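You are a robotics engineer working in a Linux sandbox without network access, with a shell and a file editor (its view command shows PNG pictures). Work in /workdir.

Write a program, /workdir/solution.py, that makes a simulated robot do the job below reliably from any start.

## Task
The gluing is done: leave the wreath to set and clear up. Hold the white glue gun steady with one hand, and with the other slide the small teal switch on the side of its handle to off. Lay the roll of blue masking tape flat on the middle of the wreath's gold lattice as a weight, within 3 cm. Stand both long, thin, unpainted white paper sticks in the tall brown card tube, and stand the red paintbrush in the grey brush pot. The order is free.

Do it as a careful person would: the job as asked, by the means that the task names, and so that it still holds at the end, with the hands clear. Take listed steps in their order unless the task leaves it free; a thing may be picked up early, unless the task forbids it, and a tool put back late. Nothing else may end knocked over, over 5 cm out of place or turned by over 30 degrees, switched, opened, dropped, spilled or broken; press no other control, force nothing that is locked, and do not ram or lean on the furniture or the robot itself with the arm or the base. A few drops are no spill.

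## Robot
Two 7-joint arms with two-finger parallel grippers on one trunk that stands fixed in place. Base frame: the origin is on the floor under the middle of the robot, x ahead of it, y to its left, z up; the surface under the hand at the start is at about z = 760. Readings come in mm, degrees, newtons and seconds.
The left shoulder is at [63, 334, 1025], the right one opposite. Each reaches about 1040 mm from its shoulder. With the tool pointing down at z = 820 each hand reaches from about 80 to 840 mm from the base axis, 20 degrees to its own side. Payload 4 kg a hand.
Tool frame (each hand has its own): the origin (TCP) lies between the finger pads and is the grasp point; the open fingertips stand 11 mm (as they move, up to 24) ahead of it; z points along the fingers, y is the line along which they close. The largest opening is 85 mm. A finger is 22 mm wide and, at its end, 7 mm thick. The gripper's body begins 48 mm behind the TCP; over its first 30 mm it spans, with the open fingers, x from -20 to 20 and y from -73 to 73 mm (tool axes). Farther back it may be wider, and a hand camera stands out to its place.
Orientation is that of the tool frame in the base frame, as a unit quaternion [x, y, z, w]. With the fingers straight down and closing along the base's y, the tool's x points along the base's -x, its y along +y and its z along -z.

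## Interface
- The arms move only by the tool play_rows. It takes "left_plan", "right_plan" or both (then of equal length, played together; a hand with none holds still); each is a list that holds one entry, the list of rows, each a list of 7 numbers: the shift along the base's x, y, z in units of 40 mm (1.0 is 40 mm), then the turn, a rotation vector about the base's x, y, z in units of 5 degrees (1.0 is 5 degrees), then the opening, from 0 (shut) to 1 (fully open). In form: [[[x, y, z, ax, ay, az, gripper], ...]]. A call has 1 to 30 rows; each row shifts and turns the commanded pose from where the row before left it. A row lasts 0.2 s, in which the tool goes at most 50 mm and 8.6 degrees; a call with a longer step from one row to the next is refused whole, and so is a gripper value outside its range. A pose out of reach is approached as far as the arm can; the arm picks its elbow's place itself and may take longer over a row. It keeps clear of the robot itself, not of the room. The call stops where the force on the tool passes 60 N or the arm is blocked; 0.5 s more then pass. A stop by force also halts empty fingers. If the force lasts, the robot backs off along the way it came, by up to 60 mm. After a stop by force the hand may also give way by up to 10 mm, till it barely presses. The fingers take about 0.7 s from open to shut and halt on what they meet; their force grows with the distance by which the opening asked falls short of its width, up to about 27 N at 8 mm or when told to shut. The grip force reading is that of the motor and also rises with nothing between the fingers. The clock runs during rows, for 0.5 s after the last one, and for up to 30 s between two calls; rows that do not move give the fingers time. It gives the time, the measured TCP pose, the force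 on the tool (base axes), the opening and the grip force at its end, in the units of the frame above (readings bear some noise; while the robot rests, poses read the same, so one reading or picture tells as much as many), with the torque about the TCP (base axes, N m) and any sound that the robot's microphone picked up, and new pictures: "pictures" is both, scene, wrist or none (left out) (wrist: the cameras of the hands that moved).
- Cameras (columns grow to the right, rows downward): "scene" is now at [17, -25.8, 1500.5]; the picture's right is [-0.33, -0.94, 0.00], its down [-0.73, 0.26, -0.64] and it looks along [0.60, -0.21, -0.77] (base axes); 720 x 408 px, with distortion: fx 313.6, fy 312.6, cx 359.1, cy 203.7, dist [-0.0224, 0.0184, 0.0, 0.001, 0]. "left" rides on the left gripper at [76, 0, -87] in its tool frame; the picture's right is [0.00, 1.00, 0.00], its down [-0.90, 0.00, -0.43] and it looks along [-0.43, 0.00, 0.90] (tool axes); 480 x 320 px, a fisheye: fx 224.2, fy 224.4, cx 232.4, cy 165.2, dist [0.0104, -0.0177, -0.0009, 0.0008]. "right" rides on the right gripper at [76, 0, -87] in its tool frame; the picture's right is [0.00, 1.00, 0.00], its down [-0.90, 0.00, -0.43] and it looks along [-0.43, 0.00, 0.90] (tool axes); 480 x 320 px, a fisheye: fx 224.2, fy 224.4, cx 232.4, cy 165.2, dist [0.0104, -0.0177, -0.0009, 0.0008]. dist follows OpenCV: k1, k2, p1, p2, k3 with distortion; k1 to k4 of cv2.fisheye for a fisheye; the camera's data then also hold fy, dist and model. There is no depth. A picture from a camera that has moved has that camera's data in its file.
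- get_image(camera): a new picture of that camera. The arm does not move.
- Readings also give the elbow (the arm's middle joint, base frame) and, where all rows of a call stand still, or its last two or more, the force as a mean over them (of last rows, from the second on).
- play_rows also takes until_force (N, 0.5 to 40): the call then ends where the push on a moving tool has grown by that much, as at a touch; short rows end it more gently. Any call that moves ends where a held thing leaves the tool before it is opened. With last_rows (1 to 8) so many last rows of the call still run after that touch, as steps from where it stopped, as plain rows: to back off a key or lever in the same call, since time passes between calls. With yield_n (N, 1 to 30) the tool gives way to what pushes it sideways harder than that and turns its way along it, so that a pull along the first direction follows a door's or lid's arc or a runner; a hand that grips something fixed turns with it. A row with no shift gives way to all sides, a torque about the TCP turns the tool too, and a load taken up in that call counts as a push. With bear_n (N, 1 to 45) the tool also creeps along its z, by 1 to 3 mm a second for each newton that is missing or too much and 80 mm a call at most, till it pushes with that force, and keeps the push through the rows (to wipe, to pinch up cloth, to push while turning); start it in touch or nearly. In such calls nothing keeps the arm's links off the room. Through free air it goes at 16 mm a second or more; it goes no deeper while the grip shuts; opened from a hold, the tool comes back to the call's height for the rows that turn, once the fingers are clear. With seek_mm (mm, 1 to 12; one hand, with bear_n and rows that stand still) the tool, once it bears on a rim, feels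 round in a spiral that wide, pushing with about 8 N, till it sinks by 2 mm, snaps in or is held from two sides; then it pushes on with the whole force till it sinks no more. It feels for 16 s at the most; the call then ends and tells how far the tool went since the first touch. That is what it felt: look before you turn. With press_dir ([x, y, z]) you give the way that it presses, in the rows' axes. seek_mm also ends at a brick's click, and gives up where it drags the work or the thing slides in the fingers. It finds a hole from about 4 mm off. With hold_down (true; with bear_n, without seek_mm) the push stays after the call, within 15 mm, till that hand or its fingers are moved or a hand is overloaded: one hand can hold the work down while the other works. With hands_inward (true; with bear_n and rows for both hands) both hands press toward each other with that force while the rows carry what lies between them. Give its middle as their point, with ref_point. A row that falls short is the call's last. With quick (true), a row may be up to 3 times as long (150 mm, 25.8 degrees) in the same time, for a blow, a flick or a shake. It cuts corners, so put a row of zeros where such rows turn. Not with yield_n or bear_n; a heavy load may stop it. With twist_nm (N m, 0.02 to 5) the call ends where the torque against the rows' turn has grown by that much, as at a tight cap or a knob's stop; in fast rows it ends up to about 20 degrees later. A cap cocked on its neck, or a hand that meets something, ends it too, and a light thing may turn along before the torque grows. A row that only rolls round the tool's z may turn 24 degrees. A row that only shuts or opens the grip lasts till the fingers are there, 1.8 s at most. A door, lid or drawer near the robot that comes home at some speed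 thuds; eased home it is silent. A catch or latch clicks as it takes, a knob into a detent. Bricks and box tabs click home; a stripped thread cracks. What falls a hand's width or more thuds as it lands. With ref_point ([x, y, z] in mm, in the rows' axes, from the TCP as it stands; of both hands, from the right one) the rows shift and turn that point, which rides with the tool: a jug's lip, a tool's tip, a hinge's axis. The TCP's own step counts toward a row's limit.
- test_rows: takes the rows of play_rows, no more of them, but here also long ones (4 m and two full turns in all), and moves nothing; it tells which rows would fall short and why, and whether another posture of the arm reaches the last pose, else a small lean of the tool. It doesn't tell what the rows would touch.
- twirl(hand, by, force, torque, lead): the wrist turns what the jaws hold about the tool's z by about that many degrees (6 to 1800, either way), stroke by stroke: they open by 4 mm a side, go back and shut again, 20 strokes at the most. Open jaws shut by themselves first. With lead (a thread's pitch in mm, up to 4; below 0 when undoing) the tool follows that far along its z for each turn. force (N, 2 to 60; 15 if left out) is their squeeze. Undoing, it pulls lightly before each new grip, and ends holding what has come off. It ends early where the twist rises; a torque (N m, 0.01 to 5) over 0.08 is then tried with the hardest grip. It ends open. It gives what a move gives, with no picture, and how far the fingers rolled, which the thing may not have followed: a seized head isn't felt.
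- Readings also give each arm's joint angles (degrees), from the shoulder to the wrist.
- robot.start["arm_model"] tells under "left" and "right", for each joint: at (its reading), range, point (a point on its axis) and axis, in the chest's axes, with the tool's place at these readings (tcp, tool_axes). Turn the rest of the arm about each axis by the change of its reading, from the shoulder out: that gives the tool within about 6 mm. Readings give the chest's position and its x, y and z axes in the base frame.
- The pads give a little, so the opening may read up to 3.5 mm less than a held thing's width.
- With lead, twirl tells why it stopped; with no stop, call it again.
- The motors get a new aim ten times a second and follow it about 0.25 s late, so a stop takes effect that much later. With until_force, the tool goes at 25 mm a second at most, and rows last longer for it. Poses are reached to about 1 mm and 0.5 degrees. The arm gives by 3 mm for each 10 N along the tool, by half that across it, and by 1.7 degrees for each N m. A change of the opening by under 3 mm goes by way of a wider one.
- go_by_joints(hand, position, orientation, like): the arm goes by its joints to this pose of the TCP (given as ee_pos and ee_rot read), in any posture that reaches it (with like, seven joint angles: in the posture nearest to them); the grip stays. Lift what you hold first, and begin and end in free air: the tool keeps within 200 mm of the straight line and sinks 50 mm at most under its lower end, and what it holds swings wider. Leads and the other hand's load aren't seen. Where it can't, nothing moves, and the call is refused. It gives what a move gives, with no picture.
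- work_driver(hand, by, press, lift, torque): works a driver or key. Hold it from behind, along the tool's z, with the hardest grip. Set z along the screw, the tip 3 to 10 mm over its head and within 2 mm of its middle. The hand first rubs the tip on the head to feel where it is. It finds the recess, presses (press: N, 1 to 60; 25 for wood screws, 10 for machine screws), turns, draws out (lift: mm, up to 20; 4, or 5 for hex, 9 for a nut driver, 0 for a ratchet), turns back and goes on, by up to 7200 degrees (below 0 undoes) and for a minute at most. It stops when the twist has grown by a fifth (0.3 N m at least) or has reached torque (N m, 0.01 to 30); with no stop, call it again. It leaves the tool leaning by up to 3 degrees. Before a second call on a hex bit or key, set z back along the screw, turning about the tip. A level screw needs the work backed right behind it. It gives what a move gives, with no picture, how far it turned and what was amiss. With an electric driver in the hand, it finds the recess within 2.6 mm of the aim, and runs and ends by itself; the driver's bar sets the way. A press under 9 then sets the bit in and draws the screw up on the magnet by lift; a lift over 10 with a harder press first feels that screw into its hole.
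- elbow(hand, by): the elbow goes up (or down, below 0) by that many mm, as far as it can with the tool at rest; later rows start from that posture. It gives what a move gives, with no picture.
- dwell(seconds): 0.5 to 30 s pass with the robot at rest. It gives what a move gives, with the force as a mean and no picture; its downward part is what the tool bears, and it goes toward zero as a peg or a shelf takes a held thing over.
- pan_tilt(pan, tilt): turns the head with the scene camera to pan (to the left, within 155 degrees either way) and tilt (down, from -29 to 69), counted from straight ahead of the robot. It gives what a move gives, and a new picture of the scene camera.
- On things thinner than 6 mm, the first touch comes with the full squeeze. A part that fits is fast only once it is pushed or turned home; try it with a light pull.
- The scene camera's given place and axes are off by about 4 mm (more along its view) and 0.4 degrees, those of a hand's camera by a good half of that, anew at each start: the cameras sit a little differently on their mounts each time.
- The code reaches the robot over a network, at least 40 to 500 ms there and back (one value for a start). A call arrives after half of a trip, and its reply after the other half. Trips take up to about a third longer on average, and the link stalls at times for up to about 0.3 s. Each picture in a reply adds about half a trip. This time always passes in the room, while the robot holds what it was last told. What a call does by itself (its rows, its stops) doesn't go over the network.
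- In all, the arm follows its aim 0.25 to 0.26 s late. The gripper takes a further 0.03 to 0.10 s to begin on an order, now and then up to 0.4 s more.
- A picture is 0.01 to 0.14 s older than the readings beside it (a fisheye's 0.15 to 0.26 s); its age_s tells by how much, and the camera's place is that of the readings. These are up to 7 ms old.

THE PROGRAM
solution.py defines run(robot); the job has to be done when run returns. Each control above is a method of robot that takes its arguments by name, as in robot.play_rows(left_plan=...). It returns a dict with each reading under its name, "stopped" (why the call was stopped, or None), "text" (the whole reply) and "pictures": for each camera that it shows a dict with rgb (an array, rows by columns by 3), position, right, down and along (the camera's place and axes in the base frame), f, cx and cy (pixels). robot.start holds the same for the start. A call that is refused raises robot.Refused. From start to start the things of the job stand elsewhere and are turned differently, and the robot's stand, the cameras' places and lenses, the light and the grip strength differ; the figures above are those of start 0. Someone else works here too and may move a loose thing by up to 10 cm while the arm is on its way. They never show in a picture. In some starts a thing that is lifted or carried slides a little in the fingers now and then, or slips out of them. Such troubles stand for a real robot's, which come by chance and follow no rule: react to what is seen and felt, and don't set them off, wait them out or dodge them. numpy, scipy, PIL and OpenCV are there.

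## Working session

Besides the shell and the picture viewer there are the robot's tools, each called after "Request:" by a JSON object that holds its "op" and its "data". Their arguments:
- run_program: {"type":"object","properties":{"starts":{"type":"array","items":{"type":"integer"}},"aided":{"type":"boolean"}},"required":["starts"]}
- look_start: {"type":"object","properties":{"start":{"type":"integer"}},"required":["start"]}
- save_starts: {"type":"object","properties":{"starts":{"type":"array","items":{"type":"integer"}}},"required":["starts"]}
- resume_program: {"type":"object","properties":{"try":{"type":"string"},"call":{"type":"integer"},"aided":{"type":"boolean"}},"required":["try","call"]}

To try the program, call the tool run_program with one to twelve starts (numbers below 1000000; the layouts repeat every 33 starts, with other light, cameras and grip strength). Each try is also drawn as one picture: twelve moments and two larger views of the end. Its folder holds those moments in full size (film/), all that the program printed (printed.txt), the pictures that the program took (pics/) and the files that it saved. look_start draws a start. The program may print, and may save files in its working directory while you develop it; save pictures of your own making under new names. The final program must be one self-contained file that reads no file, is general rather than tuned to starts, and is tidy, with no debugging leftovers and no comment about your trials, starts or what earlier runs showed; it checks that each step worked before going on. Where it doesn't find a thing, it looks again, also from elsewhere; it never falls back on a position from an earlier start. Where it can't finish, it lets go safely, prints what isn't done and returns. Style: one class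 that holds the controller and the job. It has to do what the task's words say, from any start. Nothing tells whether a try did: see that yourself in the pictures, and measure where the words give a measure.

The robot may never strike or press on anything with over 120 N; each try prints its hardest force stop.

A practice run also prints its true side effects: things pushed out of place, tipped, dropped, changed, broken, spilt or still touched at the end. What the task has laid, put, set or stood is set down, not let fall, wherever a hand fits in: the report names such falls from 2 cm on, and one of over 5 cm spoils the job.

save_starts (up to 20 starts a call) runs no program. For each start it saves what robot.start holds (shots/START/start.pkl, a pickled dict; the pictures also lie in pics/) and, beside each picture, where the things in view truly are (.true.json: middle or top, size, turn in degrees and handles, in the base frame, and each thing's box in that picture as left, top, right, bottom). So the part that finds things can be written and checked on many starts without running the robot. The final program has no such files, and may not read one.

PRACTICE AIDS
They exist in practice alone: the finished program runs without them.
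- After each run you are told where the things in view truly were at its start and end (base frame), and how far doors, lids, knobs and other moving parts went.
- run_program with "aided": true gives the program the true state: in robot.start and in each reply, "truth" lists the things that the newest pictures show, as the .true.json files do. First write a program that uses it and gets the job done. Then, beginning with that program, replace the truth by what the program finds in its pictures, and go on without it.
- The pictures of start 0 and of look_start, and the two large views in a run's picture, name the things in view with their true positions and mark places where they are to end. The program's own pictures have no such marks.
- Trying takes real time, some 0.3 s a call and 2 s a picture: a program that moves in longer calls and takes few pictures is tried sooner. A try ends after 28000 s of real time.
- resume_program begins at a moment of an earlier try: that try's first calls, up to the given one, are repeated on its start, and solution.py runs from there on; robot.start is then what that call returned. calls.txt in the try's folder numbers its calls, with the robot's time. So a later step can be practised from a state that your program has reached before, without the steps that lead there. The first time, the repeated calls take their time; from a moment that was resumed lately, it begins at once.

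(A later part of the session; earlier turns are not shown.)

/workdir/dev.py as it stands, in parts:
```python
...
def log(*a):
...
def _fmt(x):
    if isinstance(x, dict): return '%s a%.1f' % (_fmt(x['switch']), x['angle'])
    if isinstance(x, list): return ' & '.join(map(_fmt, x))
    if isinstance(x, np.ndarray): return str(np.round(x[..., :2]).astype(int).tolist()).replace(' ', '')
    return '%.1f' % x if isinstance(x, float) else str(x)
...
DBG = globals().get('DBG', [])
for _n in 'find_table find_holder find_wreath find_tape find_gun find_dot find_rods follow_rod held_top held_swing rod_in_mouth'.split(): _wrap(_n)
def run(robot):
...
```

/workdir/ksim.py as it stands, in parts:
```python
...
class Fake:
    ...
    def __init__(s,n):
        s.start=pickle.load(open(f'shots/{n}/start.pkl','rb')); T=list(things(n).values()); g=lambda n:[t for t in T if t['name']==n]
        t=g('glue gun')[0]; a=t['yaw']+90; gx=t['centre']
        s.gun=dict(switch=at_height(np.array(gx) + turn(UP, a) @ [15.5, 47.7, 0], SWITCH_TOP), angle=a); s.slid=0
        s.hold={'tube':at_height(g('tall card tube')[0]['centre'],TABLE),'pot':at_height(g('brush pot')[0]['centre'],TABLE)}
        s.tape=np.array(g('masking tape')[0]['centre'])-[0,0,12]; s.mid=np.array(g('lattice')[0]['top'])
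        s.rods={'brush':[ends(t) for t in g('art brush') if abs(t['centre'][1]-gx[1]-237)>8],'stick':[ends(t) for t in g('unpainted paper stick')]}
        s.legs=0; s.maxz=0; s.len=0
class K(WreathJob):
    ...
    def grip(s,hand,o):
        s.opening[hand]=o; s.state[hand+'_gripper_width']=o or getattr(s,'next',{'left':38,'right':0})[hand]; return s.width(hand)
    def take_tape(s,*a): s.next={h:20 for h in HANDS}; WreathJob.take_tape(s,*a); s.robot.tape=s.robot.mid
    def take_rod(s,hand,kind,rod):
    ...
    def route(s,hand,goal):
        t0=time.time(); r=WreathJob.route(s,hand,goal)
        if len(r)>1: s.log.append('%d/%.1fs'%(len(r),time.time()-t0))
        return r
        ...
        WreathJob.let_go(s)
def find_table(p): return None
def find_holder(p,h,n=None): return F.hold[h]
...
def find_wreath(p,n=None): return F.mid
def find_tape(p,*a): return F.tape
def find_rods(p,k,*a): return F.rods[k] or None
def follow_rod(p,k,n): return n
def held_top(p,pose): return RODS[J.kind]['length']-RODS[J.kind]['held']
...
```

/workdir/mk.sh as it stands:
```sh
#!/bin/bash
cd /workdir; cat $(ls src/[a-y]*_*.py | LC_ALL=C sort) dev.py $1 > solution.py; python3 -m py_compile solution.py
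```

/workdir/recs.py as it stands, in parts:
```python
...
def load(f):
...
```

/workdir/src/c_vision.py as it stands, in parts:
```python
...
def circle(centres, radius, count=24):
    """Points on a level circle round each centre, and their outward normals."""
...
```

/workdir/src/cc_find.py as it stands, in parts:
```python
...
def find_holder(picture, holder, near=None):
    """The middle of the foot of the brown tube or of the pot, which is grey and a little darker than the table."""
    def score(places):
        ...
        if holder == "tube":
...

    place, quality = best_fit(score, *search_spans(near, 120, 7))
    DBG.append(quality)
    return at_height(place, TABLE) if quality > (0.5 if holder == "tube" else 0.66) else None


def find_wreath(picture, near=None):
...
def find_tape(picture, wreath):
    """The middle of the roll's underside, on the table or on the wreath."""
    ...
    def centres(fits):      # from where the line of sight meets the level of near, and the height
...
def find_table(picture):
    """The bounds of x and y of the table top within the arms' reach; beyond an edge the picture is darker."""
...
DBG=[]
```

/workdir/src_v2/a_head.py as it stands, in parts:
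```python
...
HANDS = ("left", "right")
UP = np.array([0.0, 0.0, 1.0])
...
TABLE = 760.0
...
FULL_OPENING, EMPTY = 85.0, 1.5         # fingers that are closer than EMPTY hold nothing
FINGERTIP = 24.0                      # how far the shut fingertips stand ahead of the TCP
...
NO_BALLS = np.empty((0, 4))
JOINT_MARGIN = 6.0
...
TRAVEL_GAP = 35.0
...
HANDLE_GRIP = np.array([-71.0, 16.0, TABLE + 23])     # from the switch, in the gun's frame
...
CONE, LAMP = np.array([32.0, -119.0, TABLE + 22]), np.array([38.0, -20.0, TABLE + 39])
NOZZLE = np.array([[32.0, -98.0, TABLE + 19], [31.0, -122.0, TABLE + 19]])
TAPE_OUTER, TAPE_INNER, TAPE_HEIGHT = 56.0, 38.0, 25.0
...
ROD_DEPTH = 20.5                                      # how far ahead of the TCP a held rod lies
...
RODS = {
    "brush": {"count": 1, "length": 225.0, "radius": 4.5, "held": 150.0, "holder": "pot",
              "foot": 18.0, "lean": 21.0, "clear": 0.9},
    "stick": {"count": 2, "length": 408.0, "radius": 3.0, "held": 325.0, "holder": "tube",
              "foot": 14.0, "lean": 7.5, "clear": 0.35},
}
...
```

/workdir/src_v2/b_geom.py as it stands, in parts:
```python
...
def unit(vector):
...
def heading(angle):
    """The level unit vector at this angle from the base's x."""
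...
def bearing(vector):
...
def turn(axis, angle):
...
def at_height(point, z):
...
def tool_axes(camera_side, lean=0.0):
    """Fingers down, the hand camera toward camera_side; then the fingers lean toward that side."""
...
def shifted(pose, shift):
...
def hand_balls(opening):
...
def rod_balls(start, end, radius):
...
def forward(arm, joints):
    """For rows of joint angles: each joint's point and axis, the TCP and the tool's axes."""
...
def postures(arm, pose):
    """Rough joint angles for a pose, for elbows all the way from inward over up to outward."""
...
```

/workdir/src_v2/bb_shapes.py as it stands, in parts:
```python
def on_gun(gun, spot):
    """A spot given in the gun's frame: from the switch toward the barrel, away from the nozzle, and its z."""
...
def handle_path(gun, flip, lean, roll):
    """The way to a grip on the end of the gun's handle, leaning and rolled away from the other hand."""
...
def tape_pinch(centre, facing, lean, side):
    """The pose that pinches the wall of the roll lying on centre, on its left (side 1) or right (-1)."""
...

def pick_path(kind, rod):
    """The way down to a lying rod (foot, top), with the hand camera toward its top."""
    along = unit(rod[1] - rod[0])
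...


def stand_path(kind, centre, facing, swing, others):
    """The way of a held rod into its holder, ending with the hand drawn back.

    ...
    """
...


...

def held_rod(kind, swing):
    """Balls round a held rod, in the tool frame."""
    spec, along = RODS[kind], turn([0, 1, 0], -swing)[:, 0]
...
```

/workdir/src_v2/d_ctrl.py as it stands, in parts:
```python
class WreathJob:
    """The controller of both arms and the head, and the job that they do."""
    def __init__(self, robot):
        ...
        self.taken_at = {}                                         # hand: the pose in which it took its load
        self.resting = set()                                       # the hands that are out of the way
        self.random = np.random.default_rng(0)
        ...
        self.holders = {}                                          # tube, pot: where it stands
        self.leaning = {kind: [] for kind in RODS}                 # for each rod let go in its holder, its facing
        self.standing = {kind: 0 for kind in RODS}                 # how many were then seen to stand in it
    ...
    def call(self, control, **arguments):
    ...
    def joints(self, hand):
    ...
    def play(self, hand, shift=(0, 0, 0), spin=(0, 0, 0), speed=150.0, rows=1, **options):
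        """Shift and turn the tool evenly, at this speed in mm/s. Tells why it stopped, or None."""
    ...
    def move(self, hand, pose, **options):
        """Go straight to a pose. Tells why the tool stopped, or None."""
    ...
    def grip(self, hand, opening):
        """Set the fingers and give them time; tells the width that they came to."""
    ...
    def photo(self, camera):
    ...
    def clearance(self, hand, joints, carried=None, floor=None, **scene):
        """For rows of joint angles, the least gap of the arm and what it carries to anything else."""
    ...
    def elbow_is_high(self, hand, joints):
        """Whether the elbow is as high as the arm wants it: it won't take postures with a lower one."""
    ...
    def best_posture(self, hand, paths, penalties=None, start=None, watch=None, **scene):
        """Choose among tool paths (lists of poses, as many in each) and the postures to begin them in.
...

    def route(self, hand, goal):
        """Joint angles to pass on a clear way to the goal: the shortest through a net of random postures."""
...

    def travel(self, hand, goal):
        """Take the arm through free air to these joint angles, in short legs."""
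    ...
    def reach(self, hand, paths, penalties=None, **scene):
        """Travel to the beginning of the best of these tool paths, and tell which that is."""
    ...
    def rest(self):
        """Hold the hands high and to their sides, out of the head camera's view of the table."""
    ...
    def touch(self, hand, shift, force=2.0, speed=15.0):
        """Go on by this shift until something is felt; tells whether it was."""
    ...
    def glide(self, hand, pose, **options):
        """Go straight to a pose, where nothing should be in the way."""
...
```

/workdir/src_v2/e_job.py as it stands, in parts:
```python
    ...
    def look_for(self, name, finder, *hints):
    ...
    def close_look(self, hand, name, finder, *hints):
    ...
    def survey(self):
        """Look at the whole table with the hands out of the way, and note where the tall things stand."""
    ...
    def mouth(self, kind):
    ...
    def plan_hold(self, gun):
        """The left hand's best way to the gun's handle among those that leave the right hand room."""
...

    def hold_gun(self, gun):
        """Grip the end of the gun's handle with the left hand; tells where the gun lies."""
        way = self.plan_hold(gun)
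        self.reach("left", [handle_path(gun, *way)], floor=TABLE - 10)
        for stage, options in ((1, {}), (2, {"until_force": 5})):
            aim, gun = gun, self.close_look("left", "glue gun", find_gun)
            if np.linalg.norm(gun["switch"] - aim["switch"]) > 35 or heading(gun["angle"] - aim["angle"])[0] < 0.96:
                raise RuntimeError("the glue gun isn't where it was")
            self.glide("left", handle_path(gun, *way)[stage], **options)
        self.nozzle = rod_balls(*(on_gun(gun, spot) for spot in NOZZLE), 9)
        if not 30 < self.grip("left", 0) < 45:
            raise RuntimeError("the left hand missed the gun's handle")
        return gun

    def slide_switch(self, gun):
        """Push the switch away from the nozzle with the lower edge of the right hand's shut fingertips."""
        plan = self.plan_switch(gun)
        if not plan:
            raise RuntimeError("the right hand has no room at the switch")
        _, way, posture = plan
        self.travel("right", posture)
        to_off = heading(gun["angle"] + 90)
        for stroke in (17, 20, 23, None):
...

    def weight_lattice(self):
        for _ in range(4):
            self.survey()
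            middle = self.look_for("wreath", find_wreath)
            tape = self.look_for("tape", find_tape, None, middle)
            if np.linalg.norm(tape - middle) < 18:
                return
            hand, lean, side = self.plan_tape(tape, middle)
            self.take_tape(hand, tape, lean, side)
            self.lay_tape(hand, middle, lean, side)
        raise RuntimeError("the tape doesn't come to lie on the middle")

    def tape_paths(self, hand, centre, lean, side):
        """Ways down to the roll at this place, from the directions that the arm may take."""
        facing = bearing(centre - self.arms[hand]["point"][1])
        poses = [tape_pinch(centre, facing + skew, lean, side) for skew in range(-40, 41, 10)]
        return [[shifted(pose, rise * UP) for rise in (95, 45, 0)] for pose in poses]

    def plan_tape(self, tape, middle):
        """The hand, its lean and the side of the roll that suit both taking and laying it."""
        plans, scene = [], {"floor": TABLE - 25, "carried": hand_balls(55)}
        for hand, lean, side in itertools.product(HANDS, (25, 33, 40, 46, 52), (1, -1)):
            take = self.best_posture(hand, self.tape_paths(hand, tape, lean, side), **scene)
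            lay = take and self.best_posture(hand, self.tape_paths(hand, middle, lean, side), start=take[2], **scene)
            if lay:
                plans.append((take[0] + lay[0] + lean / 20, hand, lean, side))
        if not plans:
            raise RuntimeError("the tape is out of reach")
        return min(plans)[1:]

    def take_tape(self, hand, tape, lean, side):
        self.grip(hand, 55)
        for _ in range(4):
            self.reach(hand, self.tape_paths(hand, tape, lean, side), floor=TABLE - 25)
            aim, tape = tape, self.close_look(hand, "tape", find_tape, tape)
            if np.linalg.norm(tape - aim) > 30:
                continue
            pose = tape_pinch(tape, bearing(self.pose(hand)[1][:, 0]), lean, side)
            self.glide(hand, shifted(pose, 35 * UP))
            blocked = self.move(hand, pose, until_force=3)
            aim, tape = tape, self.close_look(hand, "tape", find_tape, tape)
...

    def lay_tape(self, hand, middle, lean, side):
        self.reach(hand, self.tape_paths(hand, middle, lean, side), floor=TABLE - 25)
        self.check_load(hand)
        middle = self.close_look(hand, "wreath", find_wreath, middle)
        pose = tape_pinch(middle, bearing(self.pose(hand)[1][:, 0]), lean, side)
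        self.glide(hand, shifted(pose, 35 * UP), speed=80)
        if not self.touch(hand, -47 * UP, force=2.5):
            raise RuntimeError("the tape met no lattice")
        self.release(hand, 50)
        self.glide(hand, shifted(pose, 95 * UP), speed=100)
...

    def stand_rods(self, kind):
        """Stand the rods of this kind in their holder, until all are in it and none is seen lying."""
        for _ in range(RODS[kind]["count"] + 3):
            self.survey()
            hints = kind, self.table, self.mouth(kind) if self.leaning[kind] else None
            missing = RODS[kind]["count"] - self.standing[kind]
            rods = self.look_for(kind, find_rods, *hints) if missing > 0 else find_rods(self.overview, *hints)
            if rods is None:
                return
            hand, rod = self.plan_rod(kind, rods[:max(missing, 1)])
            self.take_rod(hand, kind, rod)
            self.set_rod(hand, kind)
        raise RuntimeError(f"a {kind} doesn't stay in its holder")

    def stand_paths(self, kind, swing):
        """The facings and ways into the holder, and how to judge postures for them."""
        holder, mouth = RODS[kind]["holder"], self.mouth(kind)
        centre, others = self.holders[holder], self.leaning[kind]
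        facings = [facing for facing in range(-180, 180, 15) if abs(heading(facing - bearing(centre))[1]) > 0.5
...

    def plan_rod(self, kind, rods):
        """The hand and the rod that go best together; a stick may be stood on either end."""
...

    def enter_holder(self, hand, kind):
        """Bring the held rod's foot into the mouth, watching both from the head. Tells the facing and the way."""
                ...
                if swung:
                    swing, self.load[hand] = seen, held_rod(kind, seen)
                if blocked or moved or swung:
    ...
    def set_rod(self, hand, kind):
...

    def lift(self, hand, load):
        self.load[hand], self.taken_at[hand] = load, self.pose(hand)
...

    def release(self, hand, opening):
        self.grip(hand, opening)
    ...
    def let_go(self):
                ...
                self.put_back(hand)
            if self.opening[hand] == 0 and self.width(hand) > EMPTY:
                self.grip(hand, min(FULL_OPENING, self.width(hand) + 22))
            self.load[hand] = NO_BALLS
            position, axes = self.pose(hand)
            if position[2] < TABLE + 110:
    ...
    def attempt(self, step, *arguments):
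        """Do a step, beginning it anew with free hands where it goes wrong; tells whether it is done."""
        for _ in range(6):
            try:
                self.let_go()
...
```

```bash
cd /workdir && python3 - <<'E'
p='src/cc_find.py'; s=open(p).read()
s=s.replace('''    DBG.append(quality)
    return centres(fit[None])[0] if quality > 0.36 else None
''','''    DBG.append(quality)
    x, y, z = centres(fit[None])[0]
    return np.array([x, y, z if z > TABLE + 9 else TABLE]) if quality > 0.4 else None
''')
open(p,'w').write(s)

p='src/d_ctrl.py'; s=open(p).read()
old=s[s.index('    def route('):s.index('    def travel(')]
new='''    def inset(self, hand, joints):
        """For rows of joint angles, how far the middle of the hand's load is inside the table's edges."""
        if not len(self.load[hand]):
            return np.full(len(joints), np.inf)
        _, _, tcp, tool = forward(self.arms[hand], joints)
        middle = (tcp + tool @ self.load[hand][:, :3].mean(0))[:, :2]
        return np.minimum(middle - self.table[:, 0], self.table[:, 1] - middle).min(1)

    def route(self, hand, goal):
        """Joint angles to pass on a clear way to the goal: the shortest through a net of random postures.

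        A load is carried over the table wherever that can be done.
        """
        ends = np.array([self.joints(hand), goal])
        low, high = self.arms[hand]["range"].T
        measures = [(measure, measure(hand, ends)) for measure in (self.clearance, self.inset)]

        def free(joints):       # less is asked near an end that is itself tight
            relief = 0.7 * distance.cdist(joints, ends, "chebyshev") - 4
            return np.all([measure(hand, joints) >= np.minimum(least, (at_ends + relief).min(1))
                           for (measure, at_ends), least in zip(measures, (TRAVEL_GAP, edge_gap))], 0)

        @functools.cache
        def clear(a, b):
            return free(np.linspace(net[a], net[b], int(np.abs(net[b] - net[a]).max() / 3) + 2)).all()

        for spread, edge_gap in ((14, 140), (25, 120), (25, 80), (40, 40), (25, -np.inf), (55, -np.inf)):
            vias = ends[0] + self.random.uniform(-0.1, 1.1, (600, 1)) * (goal - ends[0])
            vias = np.clip(vias + self.random.normal(0, spread, vias.shape), low + JOINT_MARGIN, high - JOINT_MARGIN)
            usable = free(vias) & (self.clearance(hand, vias) > TRAVEL_GAP + 5) & self.elbow_is_high(hand, vias)
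            net = np.vstack([ends, vias[usable][:120]])
            lengths = distance.cdist(net, net) ** 1.4
            lengths[0, 1] = lengths[1, 0] = 1
            clear.cache_clear()
            for _ in range(300):
                onward = csgraph.dijkstra(lengths, indices=1, return_predecessors=True)[1]
                way = [0]
                while onward[way[-1]] >= 0:
                    way.append(onward[way[-1]])
                if way[-1] != 1:
                    break
                blocked = [(a, b) for a, b in zip(way, way[1:]) if not clear(a, b)]
                if not blocked:
                    corners = [0]
                    while corners[-1] != 1:
                        corners.append(next(b for b in reversed(way) if clear(corners[-1], b)))
                    return list(net[corners[1:]])
                for a, b in blocked:
                    lengths[a, b] = lengths[b, a] = np.inf
        raise RuntimeError(f"no clear way for the {hand} arm")

'''
s=s.replace(old,new); open(p,'w').write(s)

p='ksim.py'; s=open(p).read()
s=s.replace("def find_table(p): return None","def find_table(p): return np.array([[F.gun_x-330,1100],[-820,F.gun_y+465]])")
s=s.replace("a=t['yaw']+90; gx=t['centre']","a=t['yaw']+90; gx=t['centre']; s.gun_x,s.gun_y=gx[:2]")
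s=s.replace("def find_tape(p,*a): return F.tape","def find_tape(p,*a): return F.tape\nfollow_tape=find_tape")
s=s.replace("        if len(r)>1: s.log","""        if len(s.load[hand]):
            pts=[s.joints(hand)]+r; q=np.vstack([np.linspace(a,b,20) for a,b in zip(pts,pts[1:])]); i=s.inset(hand,q)
            s.log.append('[%d %d %d]'%(i[0],i.min(),i[-1]))
        if len(r)>1: s.log""")
open(p,'w').write(s)
E
sed -i 's/self.look_for("tape", find_tape, None, middle)/self.look_for("tape", find_tape, middle)/; s/self.close_look(hand, "tape", find_tape, tape)/self.close_look(hand, "tape", follow_tape, tape)/' src/e_job.py
export OMP_NUM_THREADS=1 OPENBLAS_NUM_THREADS=1; (python3 ksim.py 0 2 > /tmp/k0.txt 2>&1 &) ; python3 ksim.py 1 2 > /tmp/k1.txt 2>&1; sleep 15; cat /tmp/k0.txt /tmp/k1.txt | sort -n | sed 's/| All done.//'
```

```text
0 48 2506 1350 5s 2/0.0s 2/0.0s 2/0.0s [341 265 265] r [274 48 48] 3/0.1s r [182 182 209] 3/0.1s 2/0.0s r [119 119 218] 4/0.1s 
1 40 2118 1443 5s 2/0.0s 2/0.0s [424 315 316] r [296 149 149] 2/0.1s l [157 119 119] 2/0.1s l [14 14 131] 3/0.1s 
2 52 2374 1456 4s 2/0.0s 2/0.0s [219 192 215] l [245 94 94] 3/0.1s r [111 111 131] 3/0.1s r [182 120 120] 3/0.1s 
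3 45 2238 1417 5s 2/0.0s 2/0.0s 2/0.0s [224 222 265] 2/0.0s r [245 67 67] 2/0.1s r [182 168 264] 2/0.1s 2/0.0s r [93 93 252] 4/0.1s 
4 50 2385 1446 5s 2/0.0s 2/0.0s 2/0.0s [334 301 315] r [289 58 58] 2/0.1s r [43 43 141] 3/0.1s r [149 132 132] 2/0.2s 
5 45 2276 1445 5s 2/0.0s 2/0.0s 2/0.0s [309 266 266] r [271 35 35] 3/0.1s l [58 58 112] 3/0.1s l [182 124 124] 2/0.1s 
6 47 2477 1427 5s 2/0.0s 2/0.0s 2/0.0s [306 266 266] r [285 39 39] 2/0.1s l [185 150 150] 3/0.1s l [127 127 137] 3/0.1s 
7 50 2343 1376 5s 2/0.0s 2/0.0s [368 265 265] l [287 109 109] 3/0.1s r [182 54 54] 3/0.1s r [40 40 44] 3/0.2s 
8 49 2285 1372 4s 2/0.0s 2/0.0s [206 206 266] l [282 140 140] 3/0.1s r [207 84 84] 3/0.1s r [47 47 74] 3/0.1s 
9 44 2341 1394 5s 2/0.0s 2/0.0s [409 315 315] r [263 129 129] 2/0.1s r [181 181 221] 2/0.1s 2/0.0s r [66 66 213] 3/0.1s 
10 43 2496 1402 5s 2/0.0s 2/0.0s [419 311 315] l [285 104 104] 3/0.1s l [142 142 288] 2/0.1s l [181 170 276] 3/0.1s 
11 48 2305 1380 5s 2/0.0s 2/0.0s 2/0.0s [329 299 315] r [297 157 157] 3/0.1s r [181 143 143] 2/0.1s 2/0.0s r [52 52 134] 3/0.1s 
12 47 2257 1422 5s 2/0.0s 2/0.0s 2/0.0s [338 265 265] r [153 45 45] 3/0.1s r [260 196 216] 2/0.1s 3/0.0s r [101 101 207] 3/0.1s 
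13 43 2246 1387 5s 2/0.0s [370 265 266] l [278 127 127] 3/0.1s l [182 46 46] 3/0.1s l [94 57 57] 3/0.1s 
14 51 2206 1415 5s 2/0.0s 2/0.0s [317 266 266] l [273 142 142] 4/0.1s r [52 52 95] 3/0.1s r [152 86 86] 3/0.2s 
15 51 2517 1437 4s 2/0.0s 2/0.0s 2/0.0s [349 215 215] r [287 157 157] 2/0.1s r [59 59 107] 4/0.1s r [196 99 99] 3/0.1s 
16 45 2251 1350 4s 2/0.0s [303 265 265] r [116 116 142] 2/0.1s r [202 202 254] 3/0.1s r [52 52 246] 2/0.1s 
17 42 2290 1428 5s 2/0.0s 2/0.0s [411 315 315] r [289 106 106] 2/0.1s l [141 141 187] 3/0.1s l [52 52 175] 2/0.1s 
18 43 2345 1350 3s 2/0.0s 2/0.0s [342 304 315] l [292 153 217] 3/0.1s l [110 88 88] 3/0.1s l [181 100 100] 2/0.1s 
19 47 2264 1360 5s 2/0.0s 2/0.0s [353 265 265] l [286 218 218] 3/0.1s r [182 112 112] 3/0.1s 2/0.0s r [39 39 103] 3/0.2s 
20 51 2500 1446 4s 2/0.0s 2/0.0s [283 212 216] r [256 82 82] 2/0.1s r [182 41 41] 3/0.1s r [103 32 32] 3/0.1s 
21 46 2326 1350 4s 2/0.0s 2/0.0s 2/0.0s [238 205 215] r [291 113 113] 2/0.1s r [182 182 233] 3/0.1s r [49 49 223] 2/0.1s 
22 48 2381 1409 5s 2/0.0s [366 265 265] l [282 197 197] 3/0.1s r [137 137 237] 3/0.1s 2/0.0s r [45 45 227] 3/0.1s 
23 44 2270 1399 4s 2/0.0s 2/0.0s 2/0.0s [277 248 265] r [226 118 118] 2/0.1s l [181 62 62] 2/0.1s l [68 68 74] 3/0.1s 
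24 44 2234 1406 4s 2/0.0s [377 265 265] r [207 134 134] 2/0.1s r [116 116 259] 3/0.1s 3/0.1s r [32 32 270] 3/0.1s 
25 52 2249 1393 5s 2/0.0s [367 315 315] l [261 78 78] 4/0.1s r [211 116 116] 3/0.1s r [82 82 127] 3/0.1s 
26 49 2221 1383 5s 2/0.0s 2/0.0s [234 234 315] l [70 70 100] 4/0.1s r [196 146 171] 2/0.1s 2/0.0s r [112 112 160] 3/0.1s 
27 49 2414 1404 4s 2/0.0s 2/0.0s 2/0.0s [279 249 265] r [293 51 51] 2/0.1s r [148 110 110] 2/0.1s 2/0.0s r [53 53 102] 3/0.1s 
28 45 2530 1359 4s 2/0.0s 2/0.0s [228 222 266] l [269 99 99] 3/0.1s l [181 164 164] 3/0.1s l [52 52 152] 3/0.7s 
29 51 2264 1390 5s 2/0.0s [381 265 265] r [291 81 81] 2/0.1s r [195 31 31] 3/0.1s r [57 43 43] 3/0.1s 
30 46 2133 1394 4s 2/0.0s [256 242 265] r [187 105 105] 2/0.1s r [71 71 214] 3/0.1s 2/0.0s r [142 142 204] 3/0.1s 
31 54 2408 1434 4s 2/0.0s 2/0.0s [231 225 266] l [239 127 127] 4/0.1s r [181 122 122] 3/0.1s 2/0.0s r [93 93 111] 5/0.2s 
32 48 2447 1373 4s 2/0.0s 2/0.0s 2/0.0s [294 280 316] r [251 89 89] 2/0.1s r [112 112 116] 2/0.1s r [35 35 122] 3/0.1s 
```

```bash
cd /workdir && python3 - <<'E'
p='src/e_job.py'; s=open(p).read()

# gun: one more look with the fingers round the handle
old=s[s.index('    def hold_gun('):s.index('    def slide_switch(')]
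new='''    def hold_gun(self, gun):
        """Grip the end of the gun's handle with the left hand; tells where the gun lies."""
        way = self.plan_hold(gun)
        self.reach("left", [handle_path(gun, *way)], floor=TABLE - 10)
        gun = self.follow_gun(gun, 35)
        self.glide("left", handle_path(gun, *way)[1])
        gun = self.follow_gun(gun, 35)
        self.glide("left", handle_path(gun, *way)[2], until_force=5)
        self.follow_gun(gun, 10)
        if not 30 < self.grip("left", 0) < 45:
            raise RuntimeError("the left hand missed the gun's handle")
        return gun

    def follow_gun(self, aim, tolerance):
        """Where the left hand's camera sees the gun, whose handle has to be about where it was."""
        gun = self.close_look("left", "glue gun", find_gun)
        if max(np.linalg.norm(on_gun(gun, spot) - on_gun(aim, spot)) for spot in (HANDLE_GRIP, LAMP)) > tolerance:
            raise RuntimeError("the glue gun isn't where it was")
        self.nozzle = rod_balls(*(on_gun(gun, spot) for spot in NOZZLE), 9)
        return gun

'''
s=s.replace(old,new)

old=s[s.index('    def weight_lattice('):s.index('    def lay_tape(')]
new='''    def weight_lattice(self):
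        """Lay the tape on the lattice, until it is seen to lie on the middle."""
        for _ in range(4):
            self.survey()
            middle = self.look_for("wreath", find_wreath)
            tape = self.look_for("tape", find_tape, middle)
            if self.tape_is_laid and np.linalg.norm(tape - middle) < 18:
                return
            self.tape_is_laid = False
            hand, lean, side = self.take_tape(tape, middle)
            self.lay_tape(hand, middle, lean, side)
            self.tape_is_laid = True
        raise RuntimeError("the tape doesn't come to lie on the middle")

    def plan_pinch(self, hand, centre, lean, side, **scene):
        """The best posture above the roll at this place, among the directions that the arm may take."""
        facing = bearing(centre - self.arms[hand]["point"][1])
        paths = [way_down(tape_pinch(centre, facing + skew, lean, side), 95) for skew in range(-40, 41, 10)]
        return self.best_posture(hand, paths, [5 * self.failures(path) for path in paths], floor=TABLE - 25, **scene)

    def plan_tape(self, tape, middle):
        """The hand, its lean and the side of the roll that suit both taking and laying it, and the posture."""
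        plans, empty = [], hand_balls(55)
        for hand, lean, side in itertools.product(HANDS, (25, 33, 40, 46, 52), (1, -1)):
            take = self.plan_pinch(hand, tape, lean, side, carried=empty)
            lay = take and self.plan_pinch(hand, middle, lean, side, start=take[2], carried=empty)
            if lay:
                plans.append((take[0] + lay[0] + lean / 20, hand, lean, side, take[2]))
        if not plans:
            raise RuntimeError("the tape is out of reach")
        return min(plans, key=lambda plan: plan[0])[1:]

    def take_tape(self, tape, middle):
        """Pinch the roll's wall and lift it; tells the hand, its lean and the side."""
        for _ in range(4):
            self.rest()
            hand, lean, side, posture = self.plan_tape(tape, middle)
            self.grip(hand, 55)
            self.travel(hand, posture)
            aim, tape = tape, self.close_look(hand, "tape", follow_tape, tape)
            path = way_down(tape_pinch(tape, bearing(self.pose(hand)[1][:, 0]), lean, side), 95)
            if np.linalg.norm(tape - aim) < 45 and self.best_posture(hand, [path], floor=TABLE - 25):
                break
        else:
            raise RuntimeError("the tape doesn't stay where it is seen")
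        short = self.go_down(hand, path)
        if np.linalg.norm((self.close_look(hand, "tape", follow_tape, tape) - tape)[:2]) > 9:
            raise RuntimeError("the tape isn't where it was")
        if short > 12 or not 12 < self.grip(hand, 0) < 32:
            self.failed_grips.append(path[-1][0])
            raise RuntimeError("the fingers don't get round the tape's wall")
        position, axes = self.pose(hand)
        ring = circle(tape[None] + TAPE_HEIGHT / 2 * UP, 42, 8)[0][0]
        self.lift(hand, np.column_stack([(ring - position) @ axes, np.full(len(ring), 22)]))
        return hand, lean, side

'''
s=s.replace(old,new)
s=s.replace('''        self.reach(hand, self.tape_paths(hand, middle, lean, side), floor=TABLE - 25)
        self.check_load(hand)
        middle = self.close_look(hand, "wreath", find_wreath, middle)
''','''        choice = self.plan_pinch(hand, middle, lean, side)
        if not choice:
            raise RuntimeError("the lattice is out of reach")
        self.travel(hand, choice[2])
        middle = self.close_look(hand, "wreath", find_wreath, middle)
        self.check_load(hand)
''')
s=s.replace('''        if not self.touch(hand, -47 * UP, force=2.5):
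            raise RuntimeError("the tape met no lattice")
''','''        landed = self.touch(hand, -55 * UP, force=2.5)
        self.check_load(hand)
        if not landed:
            raise RuntimeError("the tape met no lattice")
''')

old=s[s.index('    def stand_rods('):s.index('    def stand_paths(')]
new='''    def stand_rods(self, kind):
        """Stand the rods of this kind in their holder, until all are in it and none is seen lying."""
        for _ in range(RODS[kind]["count"] + 4):
            self.survey()
            hints = kind, self.table, self.mouth(kind) if self.leaning[kind] else None
            missing = RODS[kind]["count"] - self.standing[kind]
            rods = self.look_for(kind, find_rods, *hints) if missing > 0 else find_rods(self.overview, *hints)
            if rods is None:
                return
            hand, rod = self.hover_over(kind, rods[:max(missing, 1)])
            if hand is None:
                self.draw_out(kind, rod)
            else:
                self.take_rod(hand, kind, rod)
                self.set_rod(hand, kind)
        raise RuntimeError(f"a {kind} doesn't stay in its holder")

'''
s=s.replace(old,new)

old=s[s.index('    def plan_rod('):s.index('    def enter_holder(')]
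new='''    def plan_pick(self, hand, path):
        """The best posture for this way to a lying rod, or None; also where the fingers have failed before."""
        if self.failures(path[:3]):
            return None
        return self.best_posture(hand, [path], floor=TABLE - 25, carried=hand_balls(30))

    def plan_rod(self, kind, rods):
        """The hand and the rod that go best together; a stick may be stood on either end. The hand may be None."""
        plans = [(np.inf, None, rods[0])]
        _, paths, scene = self.stand_paths(kind, 0.0)
        for hand, rod, order in itertools.product(HANDS, rods, (1, -1) if kind == "stick" else (1,)):
            path = pick_path(rod[::order], RODS[kind]["held"])
            take = self.plan_pick(hand, path)
            put = take and self.best_posture(hand, paths, start=take[2], **scene)
            if put:
                crowded = any(np.linalg.norm(np.linspace(*other, 60) - path[-1][0], axis=1).min() < 50
                              for other in rods if other is not rod)
                plans.append((take[0] + put[0] + 2 * crowded, hand, rod[::order]))
        return min(plans, key=lambda plan: plan[0])[1:]

    def hover_over(self, kind, rods):
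        """Bring a hand over a rod, whose place its camera corrects. Tells the hand, if any can take it, and the rod."""
        held = RODS[kind]["held"]
        hand, rod = self.plan_rod(kind, rods)
        for _ in range(6):
            if hand is None:
                return None, rod
            self.grip(hand, 30)
            self.reach(hand, [pick_path(rod, held)], floor=TABLE - 25)
            aim, rod = rod, self.close_look(hand, kind, follow_rod, kind, rod)
            if not self.plan_pick(hand, pick_path(rod, held)):
                self.rest()
                hand, rod = self.plan_rod(kind, [rod])
            elif np.linalg.norm(rod - aim, axis=1).max() < 40:
                return hand, rod
        raise RuntimeError(f"the {kind} doesn't stay where it is seen")

    def pinch_rod(self, hand, kind, path):
        """Go down until the fingertips touch the table, and shut them on the rod."""
        short = self.go_down(hand, path, beyond=8)
        width = self.grip(hand, 0)
        if not 2 < width < 2 * RODS[kind]["radius"] + 3:
            if short > 12 or width > EMPTY:
                self.failed_grips.append(path[-1][0])
            raise RuntimeError(f"the fingers missed the {kind}")

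    def take_rod(self, hand, kind, rod):
        spec = RODS[kind]
        self.pinch_rod(hand, kind, pick_path(rod, spec["held"]))
        self.lift(hand, held_rod(kind, spec["held"]))
        for shift in (20 * UP + 15 * self.pose(hand)[1][:, 1], None):       # against another ground, if need be
            stands_out = held_top(self.photo(hand), self.pose(hand))
            self.check_load(hand)
            if -22 < stands_out - (spec["length"] - spec["held"]) < 20:
                return
            if shift is None:
                raise RuntimeError(f"the {kind} is held at the wrong place")
            self.glide(hand, shifted(self.pose(hand), shift))

    def freer_places(self, kind, rod):
        """Shifts that take a lying rod clear of the holders, best those toward the table's free front part."""
        shifts = [length * heading(angle) for length in (70, 110, 160) for angle in range(0, 360, 30)]
        shifts.sort(key=lambda shift: np.abs((rod + shift)[:, 0] - self.table[0, 0] - 170).max()
                    + np.linalg.norm(shift) / 3)
        for shift in shifts:
            ends = (rod + shift)[:, :2]
            sweep = np.linspace(np.linspace(*rod, 40), np.linspace(*rod, 40) + shift, 12)
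            gaps = self.gaps("left", sweep, RODS[kind]["radius"]).min(1)
            if (np.all((ends > self.table[:, 0] + 40) & (ends < self.table[:, 1] - 40)) and gaps[-1] > 30
                    and gaps.min() > min(10, gaps[0] - 1) and self.plan_rod(kind, [rod + shift])[0]):
                yield shift

    def draw_out(self, kind, rod):
        """Take a rod that can't be gripped at its proper place somewhere else, and lay it where there is room."""
        places = np.linspace(30, RODS[kind]["length"] - 30, 7)
        for shift in self.freer_places(kind, rod):
            plans = []
            for hand, order, held in itertools.product(HANDS, (1, -1), places):
                path = pick_path(rod[::order], held)
                path += [shifted(path[-1], 15 * UP + share * shift) for share in (0.5, 1)] + [shifted(path[0], shift)]
                choice = self.plan_pick(hand, path)
                if choice:
                    plans.append((choice[0] + abs(held - places[3]) / 100, hand, held, path, choice[2]))
            if plans:
                break
        else:
            raise RuntimeError(f"the {kind} is out of reach")
        _, hand, held, path, posture = min(plans, key=lambda plan: plan[0])
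        self.grip(hand, 30)
        self.travel(hand, posture)
        self.pinch_rod(hand, kind, path[:3])
        self.load[hand], self.taken_at[hand] = held_rod(kind, held), self.pose(hand)
        self.glide(hand, shifted(path[2], 15 * UP))
        self.move(hand, path[4], until_force=3)
        self.touch(hand, -23 * UP)
        self.release(hand, 30)
        self.glide(hand, shifted(self.pose(hand), 120 * UP))

'''
s=s.replace(old,new)
s=s.replace('held_rod(kind, seen)','held_rod(kind, RODS[kind]["held"], seen)')

old=s[s.index('    def lift('):s.index('    def release(')]
new='''    def failures(self, path):
        """How often the fingers have failed where this way down ends."""
        return sum(np.linalg.norm(path[-1][0] - spot) < 25 for spot in self.failed_grips)

    def go_down(self, hand, path, beyond=0.0):
        """Follow a way down, and just clear what the fingers touch on it. Tells how far above its end they are."""
        self.glide(hand, path[0])
        if self.move(hand, shifted(path[-1], 15 * UP), until_force=3) or self.touch(hand, -(15 + beyond) * UP):
            self.play(hand, 1.2 * UP)
        return self.pose(hand)[0][2] - path[-1][0][2]

    def lift(self, hand, load):
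        """Raise what the hand has gripped. From near the table's edge it is first taken inward, if there is room."""
        start = self.taken_at[hand] = self.pose(hand)
        self.load[hand] = load
        inward = np.clip(140 - self.inset(hand, self.joints(hand)[None])[0], 0, 110) * heading(0)
        for shift in (inward, inward / 2):
            path = [shifted(start, rise * UP + share * shift) for rise, share in ((20, 0), (25, 0.5), (30, 1), (115, 1))]
            if shift[0] > 15 and self.best_posture(hand, [path], floor=TABLE - 25):
                break
        else:
            path = [shifted(start, 115 * UP)]
        for pose in path:
            self.glide(hand, pose, speed=100)
        self.check_load(hand)

    def check_load(self, hand):
        if self.state[hand + "_grasp_force"] < 8:
            self.call("dwell", seconds=0.5)
        if self.width(hand) < EMPTY:
            raise RuntimeError(f"the {hand} hand has lost what it held")

'''
s=s.replace(old,new)
s=s.replace('''            if self.opening[hand] == 0 and self.width(hand) > EMPTY:
                self.grip(hand, min(FULL_OPENING, self.width(hand) + 22))
            self.load[hand] = NO_BALLS
''','''            if len(self.load[hand]) or self.opening[hand] == 0 and self.width(hand) > EMPTY:
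                self.release(hand, min(FULL_OPENING, self.width(hand) + 22))
''')
s=s.replace("        for _ in range(6):\n            try:","        for _ in range(10):\n            try:")
open(p,'w').write(s)

p='src/bb_shapes.py'; s=open(p).read()
old=s[s.index('def pick_path('):s.index('def stand_path(')]
new='''def way_down(pose, height):
    return [shifted(pose, share * height * UP) for share in (1, 0.5, 0)]


def pick_path(rod, held):
    """The way down to a lying rod (foot, top), this far from its foot, with the hand camera toward its top."""
    along = unit(rod[1] - rod[0])
    return way_down((at_height(rod[0] + held * along, TABLE + FINGERTIP), tool_axes(bearing(along))), 120)


'''
s=s.replace(old,new)
old=s[s.index('\ndef held_rod('):]
new='''def held_rod(kind, held, swing=0.0):
    """Balls round a rod that is held this far from its foot, in the tool frame."""
    along = turn([0, 1, 0], -swing)[:, 0]
    return rod_balls(*(ROD_DEPTH * UP + end * along for end in (-held, RODS[kind]["length"] - held)), 12)
'''
s=s.replace(old,new); open(p,'w').write(s)

p='src/d_ctrl.py'; s=open(p).read()
s=s.replace('''        self.resting = set() ''','''        self.failed_grips = []                                     # places where the fingers met something else
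        self.resting = set() ''')
s=s.replace('''        self.leaning = {''','''        self.tape_is_laid = False
        self.leaning = {''')
open(p,'w').write(s)

p='dev.py'; s=open(p).read()
s=s.replace("find_tape find_gun","find_tape follow_tape find_gun")
s=s.replace("return str(np.round(x[..., :2])","return str(np.round(x[..., :2] if x.ndim > 1 else x)")
open(p,'w').write(s)

p='ksim.py'; s=open(p).read()
s=s.replace("def take_tape(s,*a): s.next={h:20 for h in HANDS}; WreathJob.take_tape(s,*a); s.robot.tape=s.robot.mid",
"def take_tape(s,*a): s.next={h:20 for h in HANDS}; r=WreathJob.take_tape(s,*a); s.robot.tape=s.robot.mid; return r")
s=s.replace("s.state[hand+'_gripper_width']=o or","s.state[hand+'_grasp_force']=20; s.state[hand+'_gripper_width']=o or")
s=s.replace("        if len(s.load[hand]):\n","        if len(s.load[hand]) and 0:\n")
s=s.replace("        if len(r)>1: s.log","        if len(r)>4: s.log")
open(p,'w').write(s)
E
export OMP_NUM_THREADS=1 OPENBLAS_NUM_THREADS=1; (python3 ksim.py 0 2 > /tmp/k0.txt 2>&1 &) ; python3 ksim.py 1 2 > /tmp/k1.txt 2>&1; sleep 15; cat /tmp/k0.txt /tmp/k1.txt | sort -n | sed 's/| All done.//' | cut -c1-200 | paste - - - 
```

```text
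0 47 2506 1350 5s r r r 	1 39 2106 1443 4s r l l 	2 51 2373 1349 4s l r r 
3 45 2250 1417 4s r r r 5/0.1s 	4 50 2389 1447 5s r r r 	5 44 2264 1442 5s r l l 
6 47 2477 1427 5s r l l 	7 50 2321 1376 5s l r r 	8 49 2287 1431 4s l r r 
9 46 2354 1394 5s r r r 	10 43 2495 1402 5s l l l 	11 48 2317 1380 4s r r r 
12 48 2265 1422 5s r r r 	13 42 2235 1388 4s l l l 	14 49 2201 1413 5s l r r 
15 51 2502 1466 4s r r r 	16 45 2248 1350 4s r r r 	17 42 2297 1428 5s r l l 
18 43 2343 1351 3s l l l 	19 47 2252 1465 4s l r r 	20 51 2498 1441 3s r r r 
21 47 2333 1350 4s r r r 	22 48 2380 1409 4s l r r 	23 45 2277 1397 4s r l l 
24 45 2226 1408 4s r r r 	25 53 2246 1350 5s l r r 5/0.1s 	26 49 2214 1385 4s l r r 
27 49 2417 1405 4s r r r 	28 44 2495 1358 5s l l l 	29 50 2252 1390 5s r r r 
30 46 2131 1398 4s r r r 	31 53 2416 1433 4s l r r 	32 48 2470 1403 5s r r r 
```

```bash
cd /workdir && ./mk.sh
```

```text
(no output)
```

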